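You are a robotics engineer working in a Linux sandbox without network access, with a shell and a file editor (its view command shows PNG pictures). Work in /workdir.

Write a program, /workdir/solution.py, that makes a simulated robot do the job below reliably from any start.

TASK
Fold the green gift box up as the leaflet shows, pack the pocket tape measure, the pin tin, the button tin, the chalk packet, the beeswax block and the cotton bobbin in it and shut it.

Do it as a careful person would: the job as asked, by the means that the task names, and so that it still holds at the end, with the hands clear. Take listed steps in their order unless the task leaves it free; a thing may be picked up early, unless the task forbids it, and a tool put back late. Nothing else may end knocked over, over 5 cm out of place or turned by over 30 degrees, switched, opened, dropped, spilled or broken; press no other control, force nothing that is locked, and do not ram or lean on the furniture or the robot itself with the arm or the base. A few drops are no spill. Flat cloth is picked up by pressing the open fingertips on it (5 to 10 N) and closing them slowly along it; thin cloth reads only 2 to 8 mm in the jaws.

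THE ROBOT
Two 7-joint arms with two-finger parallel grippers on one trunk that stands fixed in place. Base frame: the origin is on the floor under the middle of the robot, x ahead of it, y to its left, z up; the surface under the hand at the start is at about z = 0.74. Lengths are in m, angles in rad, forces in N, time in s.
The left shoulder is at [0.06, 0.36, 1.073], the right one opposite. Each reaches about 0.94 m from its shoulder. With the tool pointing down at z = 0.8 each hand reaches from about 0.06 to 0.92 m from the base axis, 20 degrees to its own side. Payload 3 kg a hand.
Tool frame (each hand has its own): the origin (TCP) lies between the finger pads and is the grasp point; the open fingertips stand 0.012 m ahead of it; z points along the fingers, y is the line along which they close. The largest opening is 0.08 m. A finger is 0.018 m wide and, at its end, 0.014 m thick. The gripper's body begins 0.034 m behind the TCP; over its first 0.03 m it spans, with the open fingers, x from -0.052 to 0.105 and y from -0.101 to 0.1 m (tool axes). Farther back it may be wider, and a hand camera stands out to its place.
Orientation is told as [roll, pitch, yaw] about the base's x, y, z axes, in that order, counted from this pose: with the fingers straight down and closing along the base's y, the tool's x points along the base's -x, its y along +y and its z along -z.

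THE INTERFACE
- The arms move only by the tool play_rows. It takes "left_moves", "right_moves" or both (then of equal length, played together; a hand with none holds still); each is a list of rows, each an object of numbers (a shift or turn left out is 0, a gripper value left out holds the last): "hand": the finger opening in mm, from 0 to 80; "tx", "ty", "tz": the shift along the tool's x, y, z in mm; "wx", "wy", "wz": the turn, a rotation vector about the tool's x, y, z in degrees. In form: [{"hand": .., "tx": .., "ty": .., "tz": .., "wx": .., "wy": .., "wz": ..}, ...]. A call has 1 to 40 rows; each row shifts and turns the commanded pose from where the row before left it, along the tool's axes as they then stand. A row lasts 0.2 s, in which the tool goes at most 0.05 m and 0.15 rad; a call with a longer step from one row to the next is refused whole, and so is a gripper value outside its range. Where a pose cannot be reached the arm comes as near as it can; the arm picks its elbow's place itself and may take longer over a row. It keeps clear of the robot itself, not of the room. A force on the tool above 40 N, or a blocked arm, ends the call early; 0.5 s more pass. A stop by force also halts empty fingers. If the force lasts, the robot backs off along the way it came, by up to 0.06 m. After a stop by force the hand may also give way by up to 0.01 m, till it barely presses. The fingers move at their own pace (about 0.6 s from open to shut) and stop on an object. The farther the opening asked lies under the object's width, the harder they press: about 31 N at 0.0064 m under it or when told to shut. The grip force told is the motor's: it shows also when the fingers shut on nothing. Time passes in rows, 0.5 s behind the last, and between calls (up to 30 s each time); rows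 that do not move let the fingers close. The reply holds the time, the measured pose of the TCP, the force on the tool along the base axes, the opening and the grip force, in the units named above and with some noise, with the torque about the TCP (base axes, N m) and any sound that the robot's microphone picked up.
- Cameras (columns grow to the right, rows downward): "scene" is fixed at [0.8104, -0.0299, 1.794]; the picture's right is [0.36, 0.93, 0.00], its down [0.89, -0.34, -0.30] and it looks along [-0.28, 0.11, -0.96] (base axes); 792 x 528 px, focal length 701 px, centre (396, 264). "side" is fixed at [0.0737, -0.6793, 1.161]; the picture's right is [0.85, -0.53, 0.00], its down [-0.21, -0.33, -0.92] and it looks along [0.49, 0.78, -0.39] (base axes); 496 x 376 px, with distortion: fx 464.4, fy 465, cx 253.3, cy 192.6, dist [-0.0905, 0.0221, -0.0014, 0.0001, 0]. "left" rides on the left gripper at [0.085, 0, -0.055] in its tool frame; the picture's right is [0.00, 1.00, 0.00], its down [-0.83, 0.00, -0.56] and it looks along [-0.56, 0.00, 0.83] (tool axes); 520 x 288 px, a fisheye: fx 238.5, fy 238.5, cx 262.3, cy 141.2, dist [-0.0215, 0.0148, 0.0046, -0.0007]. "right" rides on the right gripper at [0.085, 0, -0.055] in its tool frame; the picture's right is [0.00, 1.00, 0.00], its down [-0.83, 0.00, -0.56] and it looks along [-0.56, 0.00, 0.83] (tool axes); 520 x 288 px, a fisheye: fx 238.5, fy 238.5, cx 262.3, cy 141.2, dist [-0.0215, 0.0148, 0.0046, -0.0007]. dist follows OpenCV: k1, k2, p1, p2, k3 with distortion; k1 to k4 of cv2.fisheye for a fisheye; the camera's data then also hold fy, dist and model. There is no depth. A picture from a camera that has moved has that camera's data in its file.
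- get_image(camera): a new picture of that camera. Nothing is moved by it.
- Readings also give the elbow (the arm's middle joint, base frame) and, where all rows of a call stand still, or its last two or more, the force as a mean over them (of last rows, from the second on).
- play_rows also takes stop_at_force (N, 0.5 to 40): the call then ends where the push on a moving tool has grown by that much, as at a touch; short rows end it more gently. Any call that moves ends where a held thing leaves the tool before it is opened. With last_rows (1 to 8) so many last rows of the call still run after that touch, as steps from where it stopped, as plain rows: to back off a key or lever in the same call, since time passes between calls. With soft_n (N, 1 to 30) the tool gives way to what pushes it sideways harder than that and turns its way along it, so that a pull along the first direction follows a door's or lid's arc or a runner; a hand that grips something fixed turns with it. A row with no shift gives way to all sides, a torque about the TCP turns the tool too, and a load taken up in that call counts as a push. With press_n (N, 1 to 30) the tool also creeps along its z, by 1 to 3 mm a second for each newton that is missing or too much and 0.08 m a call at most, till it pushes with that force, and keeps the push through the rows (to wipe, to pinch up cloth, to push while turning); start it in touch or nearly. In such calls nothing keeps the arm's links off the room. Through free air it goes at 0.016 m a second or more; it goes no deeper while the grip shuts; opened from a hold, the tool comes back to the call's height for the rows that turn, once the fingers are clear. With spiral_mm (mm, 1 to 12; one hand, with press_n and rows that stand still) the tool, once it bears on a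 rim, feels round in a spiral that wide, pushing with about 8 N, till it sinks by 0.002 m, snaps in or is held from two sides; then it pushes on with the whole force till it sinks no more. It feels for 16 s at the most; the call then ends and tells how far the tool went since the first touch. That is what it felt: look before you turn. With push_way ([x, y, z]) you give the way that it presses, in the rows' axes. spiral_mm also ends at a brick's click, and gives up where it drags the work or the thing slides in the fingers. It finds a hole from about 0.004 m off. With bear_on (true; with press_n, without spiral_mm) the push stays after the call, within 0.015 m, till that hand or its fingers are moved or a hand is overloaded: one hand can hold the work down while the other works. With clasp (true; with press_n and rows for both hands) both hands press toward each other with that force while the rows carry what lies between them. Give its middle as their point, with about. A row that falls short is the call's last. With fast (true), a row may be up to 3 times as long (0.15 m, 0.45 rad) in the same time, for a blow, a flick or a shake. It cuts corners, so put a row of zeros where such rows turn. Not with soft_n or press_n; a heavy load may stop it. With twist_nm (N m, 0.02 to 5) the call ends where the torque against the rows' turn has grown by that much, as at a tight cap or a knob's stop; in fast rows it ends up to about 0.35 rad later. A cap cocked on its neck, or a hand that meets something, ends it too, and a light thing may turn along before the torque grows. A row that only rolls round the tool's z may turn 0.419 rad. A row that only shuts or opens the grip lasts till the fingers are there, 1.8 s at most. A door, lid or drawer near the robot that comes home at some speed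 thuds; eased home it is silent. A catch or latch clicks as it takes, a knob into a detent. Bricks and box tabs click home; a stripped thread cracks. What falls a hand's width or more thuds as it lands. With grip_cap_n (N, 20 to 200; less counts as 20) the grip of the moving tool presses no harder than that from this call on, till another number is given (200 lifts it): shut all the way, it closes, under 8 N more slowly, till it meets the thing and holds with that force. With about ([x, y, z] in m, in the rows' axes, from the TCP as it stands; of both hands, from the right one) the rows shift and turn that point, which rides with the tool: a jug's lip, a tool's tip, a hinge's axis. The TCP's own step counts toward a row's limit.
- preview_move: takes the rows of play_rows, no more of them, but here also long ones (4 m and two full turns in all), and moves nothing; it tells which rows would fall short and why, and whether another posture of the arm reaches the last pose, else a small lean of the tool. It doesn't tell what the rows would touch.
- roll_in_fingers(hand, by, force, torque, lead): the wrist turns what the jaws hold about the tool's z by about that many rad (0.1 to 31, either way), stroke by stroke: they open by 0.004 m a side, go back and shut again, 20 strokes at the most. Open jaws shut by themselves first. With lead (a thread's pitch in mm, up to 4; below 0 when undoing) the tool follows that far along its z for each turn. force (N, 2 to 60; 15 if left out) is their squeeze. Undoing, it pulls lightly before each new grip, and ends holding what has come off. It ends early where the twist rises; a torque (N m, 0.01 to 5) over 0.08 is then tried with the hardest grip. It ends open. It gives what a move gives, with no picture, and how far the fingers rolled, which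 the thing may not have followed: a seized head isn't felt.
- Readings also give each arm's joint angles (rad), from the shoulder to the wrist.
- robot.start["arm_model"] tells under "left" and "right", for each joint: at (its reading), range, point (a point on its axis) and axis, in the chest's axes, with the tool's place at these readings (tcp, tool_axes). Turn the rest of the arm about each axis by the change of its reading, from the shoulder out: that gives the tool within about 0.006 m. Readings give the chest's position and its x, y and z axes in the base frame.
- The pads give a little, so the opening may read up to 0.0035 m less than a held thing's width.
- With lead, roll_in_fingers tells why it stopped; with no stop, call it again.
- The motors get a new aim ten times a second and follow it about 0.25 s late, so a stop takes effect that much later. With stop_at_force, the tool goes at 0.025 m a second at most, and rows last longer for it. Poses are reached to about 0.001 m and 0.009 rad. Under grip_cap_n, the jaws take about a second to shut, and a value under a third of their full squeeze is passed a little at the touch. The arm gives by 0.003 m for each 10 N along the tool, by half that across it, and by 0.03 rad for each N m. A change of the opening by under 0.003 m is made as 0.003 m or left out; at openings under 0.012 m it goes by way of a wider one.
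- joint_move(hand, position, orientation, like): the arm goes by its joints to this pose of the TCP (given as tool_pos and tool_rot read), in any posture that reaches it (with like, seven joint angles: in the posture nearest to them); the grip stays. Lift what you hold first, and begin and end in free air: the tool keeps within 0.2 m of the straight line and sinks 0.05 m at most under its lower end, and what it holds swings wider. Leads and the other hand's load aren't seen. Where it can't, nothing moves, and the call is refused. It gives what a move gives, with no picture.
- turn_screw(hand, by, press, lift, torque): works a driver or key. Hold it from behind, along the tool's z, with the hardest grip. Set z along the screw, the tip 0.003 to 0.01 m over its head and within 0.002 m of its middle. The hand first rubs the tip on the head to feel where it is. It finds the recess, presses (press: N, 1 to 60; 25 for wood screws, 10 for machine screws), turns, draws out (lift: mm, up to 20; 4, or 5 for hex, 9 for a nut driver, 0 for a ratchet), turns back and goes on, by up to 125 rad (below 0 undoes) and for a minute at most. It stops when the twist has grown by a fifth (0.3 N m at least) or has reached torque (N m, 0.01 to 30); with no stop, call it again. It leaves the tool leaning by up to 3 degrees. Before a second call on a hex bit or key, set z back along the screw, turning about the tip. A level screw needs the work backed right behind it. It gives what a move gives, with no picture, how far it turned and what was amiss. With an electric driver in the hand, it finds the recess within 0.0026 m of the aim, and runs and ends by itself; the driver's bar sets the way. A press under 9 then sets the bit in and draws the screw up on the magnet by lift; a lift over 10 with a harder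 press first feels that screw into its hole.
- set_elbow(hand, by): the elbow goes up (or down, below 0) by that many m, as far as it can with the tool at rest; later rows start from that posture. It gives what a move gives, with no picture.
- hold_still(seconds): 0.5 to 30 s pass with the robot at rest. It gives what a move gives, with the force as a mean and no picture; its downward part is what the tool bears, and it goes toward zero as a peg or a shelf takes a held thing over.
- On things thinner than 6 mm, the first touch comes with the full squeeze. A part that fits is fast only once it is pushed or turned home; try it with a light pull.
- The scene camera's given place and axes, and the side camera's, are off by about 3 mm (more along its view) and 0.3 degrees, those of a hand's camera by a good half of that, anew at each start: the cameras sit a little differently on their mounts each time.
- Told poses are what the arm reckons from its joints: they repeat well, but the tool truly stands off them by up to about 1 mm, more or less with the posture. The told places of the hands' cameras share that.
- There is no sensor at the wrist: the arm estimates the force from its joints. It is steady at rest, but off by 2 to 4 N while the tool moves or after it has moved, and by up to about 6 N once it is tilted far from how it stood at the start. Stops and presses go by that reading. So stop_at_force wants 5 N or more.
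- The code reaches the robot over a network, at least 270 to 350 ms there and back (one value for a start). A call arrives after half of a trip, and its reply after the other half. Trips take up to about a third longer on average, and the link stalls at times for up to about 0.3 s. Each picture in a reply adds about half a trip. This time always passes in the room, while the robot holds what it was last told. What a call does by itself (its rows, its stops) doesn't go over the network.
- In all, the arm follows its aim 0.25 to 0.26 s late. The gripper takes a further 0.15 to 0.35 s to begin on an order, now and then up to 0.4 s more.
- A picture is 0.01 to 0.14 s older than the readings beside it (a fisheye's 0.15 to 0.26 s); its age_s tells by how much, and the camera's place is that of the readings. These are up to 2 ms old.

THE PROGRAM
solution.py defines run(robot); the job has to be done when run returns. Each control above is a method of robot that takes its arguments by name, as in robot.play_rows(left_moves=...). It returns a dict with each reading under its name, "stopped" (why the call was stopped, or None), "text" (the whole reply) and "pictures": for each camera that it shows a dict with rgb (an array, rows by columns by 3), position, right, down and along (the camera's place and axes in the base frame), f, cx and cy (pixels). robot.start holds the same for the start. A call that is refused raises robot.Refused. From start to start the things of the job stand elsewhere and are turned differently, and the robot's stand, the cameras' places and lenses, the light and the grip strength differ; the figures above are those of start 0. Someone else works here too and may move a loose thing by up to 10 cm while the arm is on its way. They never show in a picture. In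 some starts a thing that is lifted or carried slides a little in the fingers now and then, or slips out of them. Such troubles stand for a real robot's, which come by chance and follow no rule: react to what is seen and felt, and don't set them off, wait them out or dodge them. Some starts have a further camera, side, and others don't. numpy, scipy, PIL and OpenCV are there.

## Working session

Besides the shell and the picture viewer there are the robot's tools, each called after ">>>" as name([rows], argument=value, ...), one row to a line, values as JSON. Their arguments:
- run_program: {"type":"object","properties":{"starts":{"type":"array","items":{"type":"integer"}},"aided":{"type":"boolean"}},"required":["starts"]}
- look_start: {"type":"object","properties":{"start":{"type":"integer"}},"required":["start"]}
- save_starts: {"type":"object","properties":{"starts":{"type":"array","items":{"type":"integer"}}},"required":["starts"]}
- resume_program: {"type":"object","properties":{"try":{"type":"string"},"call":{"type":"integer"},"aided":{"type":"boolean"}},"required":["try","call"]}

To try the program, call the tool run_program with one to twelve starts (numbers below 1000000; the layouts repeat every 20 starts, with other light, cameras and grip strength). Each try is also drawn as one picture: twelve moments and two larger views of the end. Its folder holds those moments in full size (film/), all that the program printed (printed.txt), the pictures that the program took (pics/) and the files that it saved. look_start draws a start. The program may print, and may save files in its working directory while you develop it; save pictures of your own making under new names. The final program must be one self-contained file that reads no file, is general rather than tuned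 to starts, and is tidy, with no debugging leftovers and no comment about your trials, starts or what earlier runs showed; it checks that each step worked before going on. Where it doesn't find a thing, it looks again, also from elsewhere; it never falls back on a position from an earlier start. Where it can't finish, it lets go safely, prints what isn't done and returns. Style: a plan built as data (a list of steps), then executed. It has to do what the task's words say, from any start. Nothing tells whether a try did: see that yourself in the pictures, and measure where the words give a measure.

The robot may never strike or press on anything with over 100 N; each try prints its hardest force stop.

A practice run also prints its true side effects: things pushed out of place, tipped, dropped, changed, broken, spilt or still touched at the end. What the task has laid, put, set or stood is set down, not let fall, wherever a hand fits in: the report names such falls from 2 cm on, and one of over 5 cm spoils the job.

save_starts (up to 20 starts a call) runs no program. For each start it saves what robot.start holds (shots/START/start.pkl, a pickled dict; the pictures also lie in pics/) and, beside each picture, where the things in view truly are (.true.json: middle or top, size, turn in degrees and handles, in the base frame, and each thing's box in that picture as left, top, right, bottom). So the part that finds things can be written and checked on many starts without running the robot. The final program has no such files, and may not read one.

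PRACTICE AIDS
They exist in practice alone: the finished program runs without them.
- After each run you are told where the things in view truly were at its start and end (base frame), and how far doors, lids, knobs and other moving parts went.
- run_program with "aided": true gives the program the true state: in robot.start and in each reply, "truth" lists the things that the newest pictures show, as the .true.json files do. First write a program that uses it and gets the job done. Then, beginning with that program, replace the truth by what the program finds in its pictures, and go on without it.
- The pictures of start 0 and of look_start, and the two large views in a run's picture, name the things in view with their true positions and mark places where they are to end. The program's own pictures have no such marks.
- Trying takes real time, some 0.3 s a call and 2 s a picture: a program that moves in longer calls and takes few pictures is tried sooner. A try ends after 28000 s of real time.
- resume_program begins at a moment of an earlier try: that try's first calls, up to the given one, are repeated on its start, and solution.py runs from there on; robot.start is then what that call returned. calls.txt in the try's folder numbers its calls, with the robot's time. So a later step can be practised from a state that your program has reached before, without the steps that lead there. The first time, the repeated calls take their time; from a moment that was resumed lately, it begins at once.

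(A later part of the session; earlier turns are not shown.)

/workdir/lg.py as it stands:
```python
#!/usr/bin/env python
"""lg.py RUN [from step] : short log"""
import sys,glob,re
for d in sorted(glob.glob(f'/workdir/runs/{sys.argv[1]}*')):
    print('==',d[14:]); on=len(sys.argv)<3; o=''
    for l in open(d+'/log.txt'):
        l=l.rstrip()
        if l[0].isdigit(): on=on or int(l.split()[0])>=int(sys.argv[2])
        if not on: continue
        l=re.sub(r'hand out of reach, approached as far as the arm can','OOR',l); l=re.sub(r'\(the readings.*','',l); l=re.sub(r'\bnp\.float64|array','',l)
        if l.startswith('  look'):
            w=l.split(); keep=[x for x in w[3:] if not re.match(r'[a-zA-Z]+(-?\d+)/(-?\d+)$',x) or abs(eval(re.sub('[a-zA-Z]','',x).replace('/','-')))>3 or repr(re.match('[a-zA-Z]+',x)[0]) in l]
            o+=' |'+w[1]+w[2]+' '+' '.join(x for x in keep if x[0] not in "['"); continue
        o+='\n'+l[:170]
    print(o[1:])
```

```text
truly, at the end (base frame, m): green gift box middle [0.621, 0.044, 0.913], turned -72.0 degrees; pocket tape measure middle [0.713, -0.114, 0.749], turned -101.0 degrees; green gift box inside top [0.623, 0.044, 0.915], turned -72.0 degrees; pin tin middle [0.597, 0.061, 0.748], turned -83.0 degrees; button tin middle [0.535, -0.146, 0.749], turned -107.0 degrees; chalk packet middle [0.636, -0.055, 0.748], turned -148.0 degrees; beeswax block middle [0.721, 0.155, 0.749], turned -69.0 degrees; cotton bobbin middle [0.683, 0.023, 0.749], turned 108.0 degrees; green gift box inner wall middle [0.552, 0.014, 0.94], turned to 105.6 degrees (shut 90.0, open 0.0); green gift box front wall middle [0.546, 0.013, 0.939], turned to 89.8 degrees (shut 90.0, open 0.0); green gift box wall top middle [0.551, 0.007, 0.963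], turned to 74.7 degrees (shut 90.0, open 0.0); green gift box left front ear middle [0.531, 0.071, 0.955], turned to 89.6 degrees (shut 90.0, open 0.0); green gift box right front ear middle [0.567, -0.044, 0.923], turned to 89.6 degrees (shut 90.0, open 0.0); green gift box left side middle [0.597, 0.122, 0.962], turned to 88.8 degrees (shut 90.0, open 0.0); green gift box right side middle [0.65, -0.047, 0.914], turned to 88.8 degrees (shut 90.0, open 0.0); green gift box back wall middle [0.722, 0.077, 0.907], turned to -11.8 degrees (shut 90.0, open 0.0)
truly, parts that move: green gift box right side turns from 90 (shut) to 0 (open) degrees: 0 at the start, 0 to 139.9 on the way, 88.8 at the end; green gift box back wall turns from 90 (shut) to 0 (open) degrees: -0 at the start, -14.3 to 2.4 on the way, -11.8 at the end; green gift box right back ear turns from 90 (shut) to 0 (open) degrees: 0 at the start, -8.1 to 45.3 on the way, 20.7 at the end; green gift box front wall turns from 90 (shut) to 0 (open) degrees: -0 at the start, -0 to 93.2 on the way, 89.8 at the end; green gift box right front ear turns from 90 (shut) to 0 (open) degrees: -0 at the start, -7.8 to 137 on the way, 89.6 at the end; green gift box wall top turns from 90 (shut) to 0 (open) degrees: -0 at the start, -0 to 97.2 on the way, 74.7 at the end; green gift box left side turns from 90 (shut) to 0 (open) degrees: -0 at the start, -0 to 137.8 on the way, 88.8 at the end; green gift box inner wall turns from 90 (shut) to 0 (open) degrees: -0 at the start, -0 to 114.4 on the way, 105.6 at the end
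slide the blank within reach: stopped in row 6 (left hand): the force on the tool passed its limit at 40 N (th
fold the front wall over the ears: stopped in row 3 (left hand): the force on the tool passed its limit at 40 
fold the front wall over the ears: the left hand falls short of its pose
fold the front wall over the ears: stopped in row 5 (left hand): the force on the tool passed its limit at 48 
Not done from 8 fold the front wall over the ears

start 119: the program ran to its end; ended at 146 s after 66 calls; force stops 1, the hardest at 40 N; side effects: none; picture: runs/078_start119/film.png
truly, at the start (base frame, m): green gift box middle [0.464, 0.167, 0.741], turned 8.0 degrees; pocket tape measure middle [0.726, -0.172, 0.749], turned 46.0 degrees; green gift box inside top [0.463, 0.169, 0.743], turned 8.0 degrees; pin tin middle [0.515, -0.174, 0.748], turned 45.0 degrees; button tin middle [0.433, -0.128, 0.749], turned -39.0 degrees; chalk packet middle [0.51, -0.272, 0.748], turned 18.0 degrees; beeswax block middle [0.638, -0.265, 0.749], turned 69.0 degrees; cotton bobbin middle [0.624, -0.061, 0.749], turned 124.0 degrees; green gift box right side middle [0.579, 0.183, 0.741], turned to 0.0 degrees (shut 90.0, open 0.0); green gift box right front ear middle [0.594, 0.076, 0.741], turned to -0.0 degrees (shut 90.0, open 0.0); green gift box right back ear middle [0.565, 0.288, 0.741], turned to 0.0 degrees (shut 90.0, open 0.0); leaflet middle [0.926, 0.181, 0.873], turned -74.0 degrees; green gift box front wall middle [0.478, 0.061, 0.741], turned to -0.0 degrees (shut 90.0, open 0.0); green gift box back wall middle [0.449, 0.273, 0.741], turned to -0.0 degrees (shut 90.0, open 0.0); green gift box wall top middle [0.482, 0.033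, 0.741], turned to -0.0 degrees (shut 90.0, open 0.0); green gift box right lid wing middle [0.54, 0.391, 0.741], turned to 0.0 degrees (shut 90.0, open 0.0)
truly, at the end (base frame, m): green gift box middle [0.464, 0.168, 0.742], turned 7.0 degrees; pocket tape measure middle [0.726, -0.172, 0.749], turned 46.0 degrees; green gift box inside top [0.464, 0.17, 0.743], turned 7.0 degrees; pin tin middle [0.515, -0.174, 0.748], turned 45.0 degrees; button tin middle [0.433, -0.128, 0.749], turned -39.0 degrees; chalk packet middle [0.51, -0.272, 0.748], turned 18.0 degrees; beeswax block middle [0.638, -0.265, 0.749], turned 69.0 degrees; cotton bobbin middle [0.624, -0.061, 0.749], turned 124.0 degrees; green gift box back wall middle [0.45, 0.274, 0.741], turned to -0.0 degrees (shut 90.0, open 0.0); green gift box right front ear middle [0.593, 0.076, 0.742], turned to 0.0 degrees (shut 90.0, open 0.0); green gift box lid middle [0.437, 0.374, 0.741], turned to 0.0 degrees (shut 90.0, open 0.0); green gift box right back ear middle [0.566, 0.288, 0.742], turned to 0.0 degrees (shut 90.0, open 0.0); green gift box right lid wing middle [0.542, 0.391, 0.741], turned to 0.0 degrees (shut 90.0, open 0.0); green gift box left back ear middle [0.335, 0.258, 0.742], turned to 0.0 degrees (shut 90.0, open 0.0); green gift box left lid wing middle [0.331, 0.364, 0.741], turned to -0.0 degrees (shut 90.0, open 0.0); green gift box inner wall middle [0.485, 0.006, 0.742], turned to -0.0 degrees (shut 90.0, open 0.0)
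truly, parts that move: green gift box right side turns from 90 (shut) to 0 (open) degrees: 0 at the start, 0 to 0 on the way, 0 at the end; green gift box right front ear turns from 90 (shut) to 0 (open) degrees: -0 at the start, -0 to -0 on the way, 0 at the end; green gift box right back ear turns from 90 (shut) to 0 (open) degrees: 0 at the start, 0 to 0 on the way, 0 at the end; green gift box front wall turns from 90 (shut) to 0 (open) degrees: -0 at the start, -0 to -0 on the way, 0 at the end; green gift box back wall turns from 90 (shut) to 0 (open) degrees: -0 at the start, -0 to -0 on the way, -0 at the end; green gift box wall top turns from 90 (shut) to 0 (open) degrees: -0 at the start, -0 to -0 on the way, -0 at the end; green gift box right lid wing turns from 90 (shut) to 0 (open) degrees: 0 at the start, 0 to 0 on the way, 0 at the end; green gift box lid turns from 90 (shut) to 0 (open) degrees: 0 at the start, 0 to 0 on the way, 0 at the end
start the far side: the right hand falls short of its pose
start the far side: the right hand falls short of its pose
start the far side: the right hand falls short of its pose
Not done from 2 start the far side
```

```bash
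cd /workdir; for s in 100 116 119; do ./lg.py 078_start$s | cut -c1-420; done
```

```text
== 078_start100
0 find the blank and the things call 0 t0 None
1 slide the blank within reach call 18 t36 571,202,-5 |21l d0.6,-0.7,0.5 |27l d0.7,-1.0,-0.3
  ! 28 stopped in row 20 (left hand): the force on the tool passed its limit at 40 N 
  PRINT slide the blank within reach: stopped in row 20 (left hand): the force on the tool passed its limit at 40 N 
  ! 29  stops so far: 1, the hardest at 40 N
  ! 30  stops so far: 1, the hardest at 40 N
  ! 31  stops so far: 1, the hardest at 40 N
  ! 32  stops so far: 1, the hardest at 40 N
  ! 33  stops so far: 1, the hardest at 40 N
  ! 34  stops so far: 1, the hardest at 40 N |35l d0.7,-2.2,-0.3
  ! 36  stops so far: 1, the hardest at 40 N
  ! 37  stops so far: 1, the hardest at 40 N
  ! 38  stops so far: 1, the hardest at 40 N
  ! 39  stops so far: 1, the hardest at 40 N
  ! 40  stops so far: 1, the hardest at 40 N |41l d0.4,-1.4,0.3
  ! 42  stops so far: 1, the hardest at 40 N
  ! 43  stops so far: 1, the hardest at 40 N
  ! 44  stops so far: 1, the hardest at 40 N
  ! 45  stops so far: 1, the hardest at 40 N
  ! 46  stops so far: 1, the hardest at 40 N |47l d0.5,-1.4,0.0
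  ! 48 stopped in row 19 (left hand): the force on the tool passed its limit at 40 N 
  PRINT slide the blank within reach: stopped in row 19 (left hand): the force on the tool passed its limit at 40 N 
  ! 49  stops so far: 2, the hardest at 40 N
  ! 50  stops so far: 2, the hardest at 40 N
  ! 51  stops so far: 2, the hardest at 40 N
  ! 52  stops so far: 2, the hardest at 40 N
  ! 53  stops so far: 2, the hardest at 40 N
  ! 54  stops so far: 2, the hardest at 40 N |55l d0.8,-1.7,0.1
  ! 56  stops so far: 2, the hardest at 40 N
  ! 57  stops so far: 2, the hardest at 40 N
  ! 58  stops so far: 2, the hardest at 40 N
  ! 59  stops so far: 2, the hardest at 40 N
  ! 60  stops so far: 2, the hardest at 40 N |61l d0.3,-1.2,-0.3
2 start the far side call 61 t157 464,240,-5
  ! 62  stops so far: 2, the hardest at 40 N
  ! 63  stops so far: 2, the hardest at 40 N |64l d1.0,-0.9,-0.1
  ! 65  stops so far: 2, the hardest at 40 N
  ! 66  stops so far: 2, the hardest at 40 N
  ! 67  stops so far: 2, the hardest at 40 N |68r d2.1,-0.7,-0.2
  ! 69  stops so far: 2, the hardest at 40 N
  ! 70  stops so far: 2, the hardest at 40 N
  ! 71  stops so far: 2, the hardest at 40 N
  ! 72  stops so far: 2, the hardest at 40 N
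  ! 73  stops so far: 2, the hardest at 40 N
  ! 74  stops so far: 2, the hardest at 40 N
  ! 75  stops so far: 2, the hardest at 40 N |76r d1.8,-0.6,0.3 fs27/29
3 start the near side call 76 t196 466,240,-6
  ! 77  stops so far: 2, the hardest at 40 N
  ! 78  stops so far: 2, the hardest at 40 N
  ! 79  stops so far: 2, the hardest at 40 N
  ! 80  stops so far: 2, the hardest at 40 N
  ! 81  stops so far: 2, the hardest at 40 N
  ! 82  stops so far: 2, the hardest at 40 N
  ! 83  stops so far: 2, the hardest at 40 N |84r d1.8,-0.9,0.3 ns38/30
4 stand the near side up call 84 t221 469,241,-5
  ! 85  stops so far: 2, the hardest at 40 N
  ! 86  stops so far: 2, the hardest at 40 N
  ! 87  stops so far: 2, the hardest at 40 N
  ! 88  stops so far: 2, the hardest at 40 N |89l d0.3,-0.9,0.2
  ! 90  stops so far: 2, the hardest at 40 N
  ! 91  stops so far: 2, the hardest at 40 N
  ! 92  stops so far: 2, the hardest at 40 N |93r d1.3,-0.8,0.2
  ! 94  stops so far: 2, the hardest at 40 N
  ! 95  stops so far: 2, the hardest at 40 N
  ! 96  stops so far: 2, the hardest at 40 N
  ! 97  stops so far: 2, the hardest at 40 N
  ! 98  stops so far: 2, the hardest at 40 N
  ! 99  stops so far: 2, the hardest at 40 N |100r d2.0,-1.1,-0.4 ns80/82
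5 stand the far side up call 100 t261 469,241,-4
  ! 101  stops so far: 2, the hardest at 40 N
  ! 102  stops so far: 2, the hardest at 40 N
  ! 103  stops so far: 2, the hardest at 40 N
  ! 104  stops so far: 2, the hardest at 40 N
  ! 105  stops so far: 2, the hardest at 40 N
  ! 106  stops so far: 2, the hardest at 40 N |107r d1.4,-1.4,-0.5 fs80/80
6 turn the far front ear in call 107 t285 468,240,-4
  ! 108  stops so far: 2, the hardest at 40 N
  ! 109  stops so far: 2, the hardest at 40 N
  ! 110  stops so far: 2, the hardest at 40 N
  ! 111  stops so far: 2, the hardest at 40 N
  ! 112  stops so far: 2, the hardest at 40 N |113r d2.1,-1.1,-0.5 ffe82/80
7 turn the near front ear in call 113 t308 469,241,-5
  ! 114  stops so far: 2, the hardest at 40 N
  ! 115  stops so far: 2, the hardest at 40 N
  ! 116  stops so far: 2, the hardest at 40 N
  ! 117  stops so far: 2, the hardest at 40 N
  ! 118  stops so far: 2, the hardest at 40 N |119r d1.7,0.4,-0.5
8 fold the front wall over the ears call 119 t330 469,243,-4
  ! 120  stops so far: 2, the hardest at 40 N |121r d0.8,0.2,-0.5
  ! 122  stops so far: 2, the hardest at 40 N
  ! 123  stops so far: 2, the hardest at 40 N
  ! 124  stops so far: 2, the hardest at 40 N
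  ! 125  stops so far: 2, the hardest at 40 N
  ! 126  stops so far: 2, the hardest at 40 N
  ! 127  stops so far: 2, the hardest at 40 N
  ! 128  stops so far: 2, the hardest at 40 N
  ! 129  stops so far: 2, the hardest at 40 N
  ! 130  stops so far: 2, the hardest at 40 N
  ! 131  stops so far: 2, the hardest at 40 N
  ! 132 stopped in row 4 (left hand): the force on the tool passed its limit at 40 N 
  PRINT fold the front wall over the ears: stopped in row 4 (left hand): the force on the tool passed its limit at 40 N 
  ! 133  stops so far: 3, the hardest at 40 N
  ! 134 stopped in row 4 (right hand): the force on the tool passed its limit at 40 N 
  ! 135  stops so far: 4, the hardest at 40 N
  ! 136  heard: click, click stops so far: 4, the hardest at 40 N
  ! 137  stops so far: 4, the hardest at 40 N
  ! 138  stops so far: 4, the hardest at 40 N |139l FAILED d201.1,-78.0,-90.5 ns78/89 fs72/89 nfe82/90 ffe80/90 F2/90 T0/81 I0/99
  ! 140  stops so far: 4, the hardest at 40 N
  ! 141  stops so far: 4, the hardest at 40 N
  PRINT fold the front wall over the ears: the card is not where the fingers should bear on it
  ! 142 stopped in row 4 (left hand): the arm was blocked (arm near the robot's body); the commanded pose is now the measured one the left forearm leant on something, up 
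  ! 143 stopped in row 3 (left hand): the arm was blocked (forearm on the robot's body); the commanded pose is now the measured one the left forearm leant on something, u
  ! 144  the left forearm leant on something, up to 33 N hardest press of base, trunk or arm so far: 44 N stops so far: 6, the hardest at 40 N
  ! 145  left OOR: row 7 (row 7: joint 2, 4 at its end (1 is at the shoulder); short by 0.007 m and 0.0 rad) hardest press of base, trunk or arm so far: 44 N stops so far
  ! 146  hardest press of base, trunk or arm so far: 44 N stops so far: 6, the hardest at 40 N
  ! 147  hardest press of base, trunk or arm so far: 44 N stops so far: 6, the hardest at 40 N |148l FAILED d211.2,-72.9,-89.0 T81/75 I99/105 B0/-18
  ! 149  left OOR: row 6 (row 6: the arm would meet the other arm; short by 0.014 m and 0.052 rad) hardest press of base, trunk or arm so far: 44 N stops so far: 6, the h
  PRINT fold the front wall over the ears: the left hand falls short of its pose
  ! 150  hardest press of base, trunk or arm so far: 44 N stops so far: 6, the hardest at 40 N
  ! 151  hardest press of base, trunk or arm so far: 44 N stops so far: 6, the hardest at 40 N
  ! 152  hardest press of base, trunk or arm so far: 44 N stops so far: 6, the hardest at 40 N
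  ! 153  hardest press of base, trunk or arm so far: 44 N stops so far: 6, the hardest at 40 N
  PRINT Not done from 8 fold the front wall over the ears
== 078_start116
0 find the blank and the things call 0 t0 None
1 slide the blank within reach call 18 t36 511,208,19 |21l d-0.2,-0.4,-0.0 |27l d-0.2,-0.3,-0.3 |33l d-0.7,-0.1,0.2 |39l d-1.1,0.0,-0.3
2 start the far side call 39 t98 427,283,-6 |42l d-1.0,0.7,-0.1
  ! 44 stopped in row 2 (left hand): the force on the tool passed its limit at 40 N 
  PRINT start the far side: stopped in row 2 (left hand): the force on the tool passed its limit at 40 N 
  ! 45  stops so far: 1, the hardest at 40 N
  ! 46  stops so far: 1, the hardest at 40 N
  ! 47  stops so far: 1, the hardest at 40 N
  ! 48  stops so far: 1, the hardest at 40 N
  ! 49  stops so far: 1, the hardest at 40 N
  ! 50  stops so far: 1, the hardest at 40 N |51l d-0.8,-0.7,-0.2
  ! 52 stopped in row 6 (left hand): the force on the tool passed its limit at 40 N 
  PRINT start the far side: stopped in row 6 (left hand): the force on the tool passed its limit at 40 N 
  ! 53  stops so far: 2, the hardest at 40 N
  ! 54  stops so far: 2, the hardest at 40 N
  ! 55  stops so far: 2, the hardest at 40 N
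  ! 56  stops so far: 2, the hardest at 40 N
  ! 57  stops so far: 2, the hardest at 40 N
  ! 58  stops so far: 2, the hardest at 40 N |59l d-0.7,-0.4,-0.2
  ! 60  stops so far: 2, the hardest at 40 N
  ! 61 stopped in row 2 (left hand): the force on the tool passed its limit at 40 N 
  PRINT start the far side: stopped in row 2 (left hand): the force on the tool passed its limit at 40 N 
  ! 62  stops so far: 3, the hardest at 40 N
  ! 63  stops so far: 3, the hardest at 40 N
  ! 64  stops so far: 3, the hardest at 40 N
  ! 65  stops so far: 3, the hardest at 40 N
  PRINT Not done from 2 start the far side
== 078_start119
0 find the blank and the things call 0 t0 None
1 slide the blank within reach call 20 t39 464,166,8 |23l d-0.1,-0.8,-0.3
2 start the far side call 23 t46 464,166,8 |26l d-0.1,-0.7,-0.3 |30r d0.3,-1.1,-0.3
  ! 32  right OOR: row 3 (row 3: the arm would meet the other arm; short by 0.012 m and 0.052 rad)
  PRINT start the far side: the right hand falls short of its pose
  ! 36 stopped in row 2 (left hand): the force on the tool passed its limit at 40 N 
  ! 37  stops so far: 1, the hardest at 40 N
  ! 38  stops so far: 1, the hardest at 40 N
  ! 39  stops so far: 1, the hardest at 40 N
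  ! 40  stops so far: 1, the hardest at 40 N |41l d0.4,-0.4,-0.5
  ! 42  stops so far: 1, the hardest at 40 N
  ! 43  stops so far: 1, the hardest at 40 N
  ! 44  stops so far: 1, the hardest at 40 N |45r d0.3,-0.5,-0.5
  ! 46  stops so far: 1, the hardest at 40 N
  ! 47  right OOR: row 3 (row 3: the arm would meet the other arm; short by 0.012 m and 0.052 rad) stops so far: 1, the hardest at 40 N
  ! 48  stops so far: 1, the hardest at 40 N
  PRINT start the far side: the right hand falls short of its pose
  ! 49  stops so far: 1, the hardest at 40 N
  ! 50  stops so far: 1, the hardest at 40 N
  ! 51  stops so far: 1, the hardest at 40 N
  ! 52  stops so far: 1, the hardest at 40 N
  ! 53  stops so far: 1, the hardest at 40 N
  ! 54  stops so far: 1, the hardest at 40 N |55l d0.6,-0.1,0.4
  ! 56  stops so far: 1, the hardest at 40 N
  ! 57  stops so far: 1, the hardest at 40 N
  ! 58  stops so far: 1, the hardest at 40 N |59r d0.5,-1.2,0.4
  ! 60  stops so far: 1, the hardest at 40 N
  ! 61  right OOR: row 3 (row 3: the arm would meet the other arm; short by 0.01 m and 0.052 rad) stops so far: 1, the hardest at 40 N
  ! 62  stops so far: 1, the hardest at 40 N
  PRINT start the far side: the right hand falls short of its pose
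  ! 63  stops so far: 1, the hardest at 40 N
  ! 64  stops so far: 1, the hardest at 40 N
  ! 65  stops so far: 1, the hardest at 40 N
  ! 66  stops so far: 1, the hardest at 40 N
  PRINT Not done from 2 start the far side
```

```bash
cd /workdir; ls; wc -l src/*.py dev/aid.py; cat mk.py; cat lg.py
```

```text
__pycache__
dev
lg.py
mk.py
pics
runs
shots
solution.py
src
start0
tmp
   51 src/p1_base.py
  125 src/p2_model.py
  214 src/p3_view.py
   94 src/p4_things.py
  142 src/p5_arms.py
  157 src/p6_job.py
  432 src/p7_steps.py
   70 src/p8_plan.py
   89 dev/aid.py
 1374 total
#!/usr/bin/env python
"""mk.py final | mk.py [T] [stop=N] [RUN STEP]"""
import sys,glob,pickle,base64,py_compile
a=sys.argv[1:]; s=''.join(open(f).read() for f in sorted(glob.glob('/workdir/src/p*.py')))
if a!=['final']:
    stop=next((int(x[5:]) for x in a if x.startswith('stop=')),None); r=[x for x in a if x!='T' and not x.startswith('stop=')]; res=None
    if r:
        d=sorted(glob.glob(f'/workdir/runs/{r[0]}*'))[-1]; st=pickle.load(open(d+'/states.pkl','rb'))[int(r[1])]; res=base64.b64encode(pickle.dumps((int(r[1]),st))); print(d,'call',st['n'])
    s+=open('/workdir/dev/aid.py').read()+f"USE_TRUTH={'T' in a}\nSTOP={stop}\nRESUME={res!r}\n"
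open('/workdir/solution.py','w').write(s); py_compile.compile('/workdir/solution.py',doraise=True)
#!/usr/bin/env python
"""lg.py RUN [from step] : short log"""
import sys,glob,re
for d in sorted(glob.glob(f'/workdir/runs/{sys.argv[1]}*')):
    print('==',d[14:]); on=len(sys.argv)<3; o=''
    for l in open(d+'/log.txt'):
        l=l.rstrip()
        if l[0].isdigit(): on=on or int(l.split()[0])>=int(sys.argv[2])
        if not on: continue
        l=re.sub(r'hand out of reach, approached as far as the arm can','OOR',l); l=re.sub(r'\(the readings.*','',l); l=re.sub(r'\bnp\.float64|array','',l)
        if l.startswith('  look'):
            w=l.split(); keep=[x for x in w[3:] if not re.match(r'[a-zA-Z]+(-?\d+)/(-?\d+)$',x) or abs(eval(re.sub('[a-zA-Z]','',x).replace('/','-')))>3 or repr(re.match('[a-zA-Z]+',x)[0]) in l]
            o+=' |'+w[1]+w[2]+' '+' '.join(x for x in keep if x[0] not in "['"); continue
        o+='\n'+l[:170]
    print(o[1:])
```

```bash
cd /workdir; cat src/p1_base.py src/p2_model.py src/p5_arms.py
```

```text
"""Folds the green gift box, packs the six sewing things in it and shuts it.

Lengths are in mm and angles in degrees, except where they pass to or from the robot.
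The box frame has its origin under the middle of the box's floor, Y toward the lid, X across and Z up.
"""
from contextlib import suppress
from dataclasses import dataclass, field, replace

import cv2
import numpy as np
from scipy.ndimage import map_coordinates
from scipy.spatial.distance import cdist
from scipy.spatial.transform import Rotation

TABLE = 740.0
EX, EY, EZ = np.eye(3)


class Trouble(Exception):
    """A step did not work."""


class Slipped(Trouble):
    """What the jaws held has left them."""


class FellShort(Trouble):
    """An arm did not get to its pose."""


def turn(axis, degrees):
    return Rotation.from_rotvec(np.radians(degrees) * np.asarray(axis, float)).as_matrix()


def cos(degrees):
    return np.cos(np.radians(degrees))


def sin(degrees):
    return np.sin(np.radians(degrees))


def wrap(degrees, period=360):
    return (degrees + period / 2) % period - period / 2


def sweep(start, end, step):
    """Values from start to end, both included, at most step apart."""
    return np.linspace(start, end, int(np.ceil(abs(end - start) / step)) + 1)


# ---------------------------------------------------------------- the box

CARD = 3.0
FLOOR_X, FLOOR_Y = 91.5, 81.6       # creases round the floor
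WALL = 50.0                         # height of the walls
EAR_Y = 78.4                        # creases of the ears
LID_X, LID_Y, FLAP_Y = 87.2, 131.7, 284.5
WING, FLAP, FRONT = 41.8, 43.0, 104.5       # lengths from crease to free edge


@dataclass
class Panel:
    parent: str
    hinge: tuple        # a point of the crease in the flat blank
    out: tuple          # the way in which the panel leaves the crease
    outline: list       # anticlockwise


def make_panels():
    def across(*half):
        return list(half) + [(-x, y) for x, y in reversed(half)]

    panels = {
        'floor': Panel(None, (0, 0), (0, 1), across((FLOOR_X, -FLOOR_Y), (FLOOR_X, FLOOR_Y))),
        'front wall': Panel('floor', (0, -FLOOR_Y), (0, -1), across((92, -131.5), (92, -FLOOR_Y))),
        'wall top': Panel('front wall', (0, -131.5), (0, -1), across((88, -138.2), (88, -131.5))),
        'inner wall': Panel('wall top', (0, -138.2), (0, -1), across((86, -186.1), (88, -138.2))),
        'back wall': Panel('floor', (0, FLOOR_Y), (0, 1), across((92, FLOOR_Y), (92, LID_Y))),
        'lid': Panel('back wall', (0, LID_Y), (0, 1), across((LID_X, LID_Y), (LID_X, FLAP_Y))),
        'flap': Panel('lid', (0, FLAP_Y), (0, 1), across((80.5, FLAP_Y), (77.3, 309), (69.3, 327.5))),
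    }
    for s, side in ((1, 'far'), (-1, 'near')):
        def mirrored(*points):
            return [(s * x, y) for x, y in points[::s]]

        wall = f'{side} side'
        panels[wall] = Panel('floor', (s * FLOOR_X, 0), (s, 0), mirrored(
            (FLOOR_X, -EAR_Y), (141.5, -EAR_Y), (141.5, EAR_Y), (FLOOR_X, EAR_Y)))
        panels[f'{side} front ear'] = Panel(wall, (0, -EAR_Y), (0, -1), mirrored(
            (94.5, -137.3), (129.5, -137.3), (139.5, -119), (139.5, -EAR_Y), (94.5, -EAR_Y)))
        panels[f'{side} back ear'] = Panel(wall, (0, EAR_Y), (0, 1), mirrored(
            (94.5, EAR_Y), (139.5, EAR_Y), (139.5, 118), (129.5, 136.4), (94.5, 136.4)))
        panels[f'{side} wing'] = Panel('lid', (s * LID_X, 0), (s, 0), mirrored(
            (LID_X, 138.5), (107, 149), (120.7, 168), (129, 191), (129, 263.2), (LID_X, 279.2)))
    return panels


PANELS = make_panels()


@dataclass
class Box:
    """Where the box stands and how far each crease is folded."""
    x: float
    y: float
    yaw: float
    fold: dict = field(default_factory=dict)

    @property
    def axes(self):
        return turn(EZ, self.yaw)

    def to_base(self, points):
        return np.asarray(points, float) @ self.axes.T + (self.x, self.y, TABLE)

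    def to_box(self, points):
        return (np.asarray(points, float) - (self.x, self.y, TABLE)) @ self.axes

    def folded(self, angles):
        return replace(self, fold={**self.fold, **angles})

    def toward(self, other, share):
        x, y, yaw = np.dot((1 - share, share), [(box.x, box.y, box.yaw) for box in (self, other)])
        return replace(self, x=x, y=y, yaw=yaw)

    def frames(self):
        """For each panel, the turn and shift that take it from the flat blank to the base frame."""
        frames = {None: (self.axes, np.array([self.x, self.y, TABLE]))}
        for name, panel in PANELS.items():
            rot = turn(np.cross([*panel.out, 0], EZ), self.fold.get(name, 0))
            hinge = np.array([*panel.hinge, CARD / 2])
            parent_rot, parent_shift = frames[panel.parent]
            frames[name] = parent_rot @ rot, parent_rot @ (hinge - rot @ hinge) + parent_shift
        return frames

    def place(self, names, points):
        """Base-frame places of points of the flat blank, each riding on its named panel."""
        placed = np.empty_like(points)
        for name, (rot, shift) in self.frames().items():
            placed[names == name] = points[names == name] @ rot.T + shift
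        return placed

    def first_hit(self, eye, rays):
        """How many lengths along each ray from the eye the card is met; inf where it is not."""
        first = np.full(len(rays), np.inf)
        frames = self.frames()
        for name, panel in PANELS.items():
            rot, shift = frames[name]
            start, way = (eye - shift) @ rot, rays @ rot
            corners = np.array(panel.outline)
            sides = np.roll(corners, -1, 0) - corners
            for face in (0, CARD):
                depth = (face - start[2]) / (way[:, 2] + 1e-12)
                to = (start[:2] + depth[:, None] * way[:, :2])[:, None] - corners
                inside = (sides[:, 0] * to[..., 1] >= sides[:, 1] * to[..., 0]).all(1) & (depth > 0)
                first[inside] = np.minimum(first, depth)[inside]
        return first

    def rim(self, eye, only=PANELS, step=5):
        """Points along the panels' outlines, on the faces turned to the eye: names, points and outward ways."""
        names, points, ways = [], [], []
        frames = self.frames()
        for name in only:
            rot, shift = frames[name]
            face = CARD if ((eye - shift) @ rot)[2] > CARD / 2 else 0
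            corners = np.array([(x, y, face) for x, y in PANELS[name].outline], float)
            for a, b in zip(corners, np.roll(corners, -1, 0)):
                length = np.linalg.norm(b - a)
                for along in np.arange(3 + (length - 6) % step / 2, length - 2.9, step):
                    names.append(name)
                    points.append(a + (b - a) * along / length)
                    ways.append(np.cross((b - a) / length, EZ))
        return np.array(names), np.array(points), np.array(ways)




# ---------------------------------------------------------------- the arms

OTHER = {'left': 'right', 'right': 'left'}
SHOULDER = {'left': np.array([60.0, 360.0]), 'right': np.array([60.0, -360.0])}
DOWN = np.diag([-1.0, 1.0, -1.0])
TIP, FINGER = 12.0, 14.0        # how far the fingertips stand ahead of the TCP, and their thickness
GIVE = 0.35                     # mm by which an arm yields to each newton


def heading(yaw, about_x=0, about_y=0):
    """The tool's axes: fingers down, turned by yaw, then leant about the x and y axes."""
    return turn(EX, about_x) @ turn(EY, about_y) @ turn(EZ, yaw) @ DOWN


def block(xs, ys, zs):
    return np.array([(x, y, z) for x in xs for y in ys for z in zs], float)


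@dataclass
class Pose:
    pos: np.ndarray
    rot: np.ndarray
    opening: float = None       # None leaves the jaws as they are

    def shifted(self, by):
        return Pose(self.pos + by, self.rot)

    def at_height(self, height):
        return self.shifted((TABLE + height - self.pos[2]) * EZ)

    def line_to(self, end, step, count=None):
        """The poses of the rows that lead to end; the jaws get their order in the first."""
        shift, spin = end.pos - self.pos, Rotation.from_matrix(self.rot.T @ end.rot).as_rotvec(degrees=True)
        count = count or int(np.ceil(max(np.linalg.norm(shift) / step, np.linalg.norm(spin) / min(7.5, 3 * step), 0.5)))
        return [Pose(self.pos + shift * k / count, self.rot @ turn(spin, k / count), end.opening if k == 1 else None)
                for k in range(1, count + 1)]


class Arms:
    def __init__(self, robot):
        self.robot, self.reading = robot, robot.start
        self.aim = {hand: self.pose(hand) for hand in OTHER}
        self.clicks = 0

    def pose(self, hand):
        rot = Rotation.from_euler('xyz', self.reading[f'{hand}_tool_rot']).as_matrix() @ DOWN
        return Pose(1000 * np.array(self.reading[f'{hand}_tool_pos']), rot)

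    def opening(self, hand):
        return 1000 * self.reading[f'{hand}_grip_width']

    def force(self, hand):
        return np.array(self.reading[f'{hand}_force'])

    def settle(self, *hands):
        """Takes the hands' measured poses as those from which the next rows start."""
        for hand in hands:
            self.aim[hand] = self.pose(hand)

    def note(self, reading):
        self.reading = reading
        self.clicks += sum(line.count('click') for line in reading['text'].split('\n') if 'heard' in line)

    def play(self, paths, **options):
        """Plays one pose a row for each hand. Returns whether a touch that was asked for ended it."""
        for first in range(0, max(map(len, paths.values())), 40):
            moves = {f'{hand}_moves': [self.row(hand, pose) for pose in poses[first:first + 40]]
                     for hand, poses in paths.items()}
            self.note(self.robot.play_rows(**moves, **options))
            if self.reading['stopped']:
                self.settle(*OTHER)
                if 'left the tool' in self.reading['stopped']:
                    raise Slipped(self.reading['stopped'])
                if 'stop_at_force' in options:
                    return True
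                raise Trouble(self.reading['stopped'])
            for hand in () if 'press_n' in options else paths:
                missed = np.linalg.norm(self.pose(hand).pos - self.aim[hand].pos) - GIVE * np.linalg.norm(self.force(hand))
                if missed > 3.5:
                    self.settle(hand)
                if missed > 12:
                    raise FellShort(f'the {hand} hand falls short of its pose')
        return False

    def row(self, hand, pose):
        last, self.aim[hand] = self.aim[hand], pose
        spin = Rotation.from_matrix(last.rot.T @ pose.rot).as_rotvec(degrees=True)
        row = dict(zip(('tx', 'ty', 'tz', 'wx', 'wy', 'wz'), map(float, (*(pose.pos - last.pos) @ last.rot, *spin))))
        return row if pose.opening is None else {**row, 'hand': float(pose.opening)}

    def move(self, hand, poses, step=40, **options):
        """Goes through the poses in straight lines, at most step mm a row."""
        rows = []
        for start, end in zip([self.aim[hand], *poses], poses):
            rows += start.line_to(end, step)
        return self.play({hand: rows}, **options)

    def travel(self, hand, pose, height=150):
        """Goes up, across at that height over the table or higher, and down to the pose."""
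        start = self.aim[hand]
        way = [end.at_height(max(height, end.pos[2] - TABLE)) for end in (start, pose)]
        self.move(hand, [way[0], replace(way[1], opening=pose.opening), pose, pose])

    def rise(self, hand, by, step=40):
        self.move(hand, [self.aim[hand].shifted(by * EZ)], step)

    def jaws(self, hand, opening, rows=2, **options):
        self.play({hand: [replace(self.aim[hand], opening=opening)] * rows}, **options)

    def wait(self, seconds):
        self.note(self.robot.hold_still(seconds=seconds))

    def press(self, hand, poses, force, **options):
        """Presses straight down with that force while the hand goes through the poses."""
        self.play({hand: poses}, press_n=force, push_way=(-self.aim[hand].rot[2]).tolist(), **options)
        self.settle(hand)

    def let_up(self, hand):
        """Eases off what the hand bears on. A stop on the way has taken the push off, too."""
        height = self.pose(hand).pos[2]
        for _ in range(3):
            self.settle(hand)
            with suppress(Trouble):
                self.rise(hand, 20, 6)
            if self.pose(hand).pos[2] > height + 8:
                break
        self.settle(hand)

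    def parts(self, hand):
        """The corners of convex bodies that cover the hand and its forearm."""
        pose, half = self.pose(hand), self.opening(hand) / 2
        bodies = [block((-25, 25), (y, y + 26), (-32, -100)) for y in range(-104, 104, 26)]
        for s in (1, -1):
            bodies.append(np.vstack([block((-10, 10), (s * (half - 2), s * (half + 16)), (13, -10)),
                                     block((-13, 13), (s * (half - 2), s * (half + 32)), (-34,))]))
        rear = [block((-55, 108), (-25, 25), (-42, -100)), block((-60, 60), (-60, 60), (-100, -330))]
        bodies, rear = ([part @ pose.rot.T + pose.pos for part in parts] for parts in (bodies, rear))
        cube = block(*[(-70, 70)] * 3)
        forearm = np.vstack([cube + pose.pos - 260 * pose.rot[:, 2], cube + 1000 * np.array(self.reading[f'{hand}_elbow'])])
        return bodies, rear + [forearm]
```

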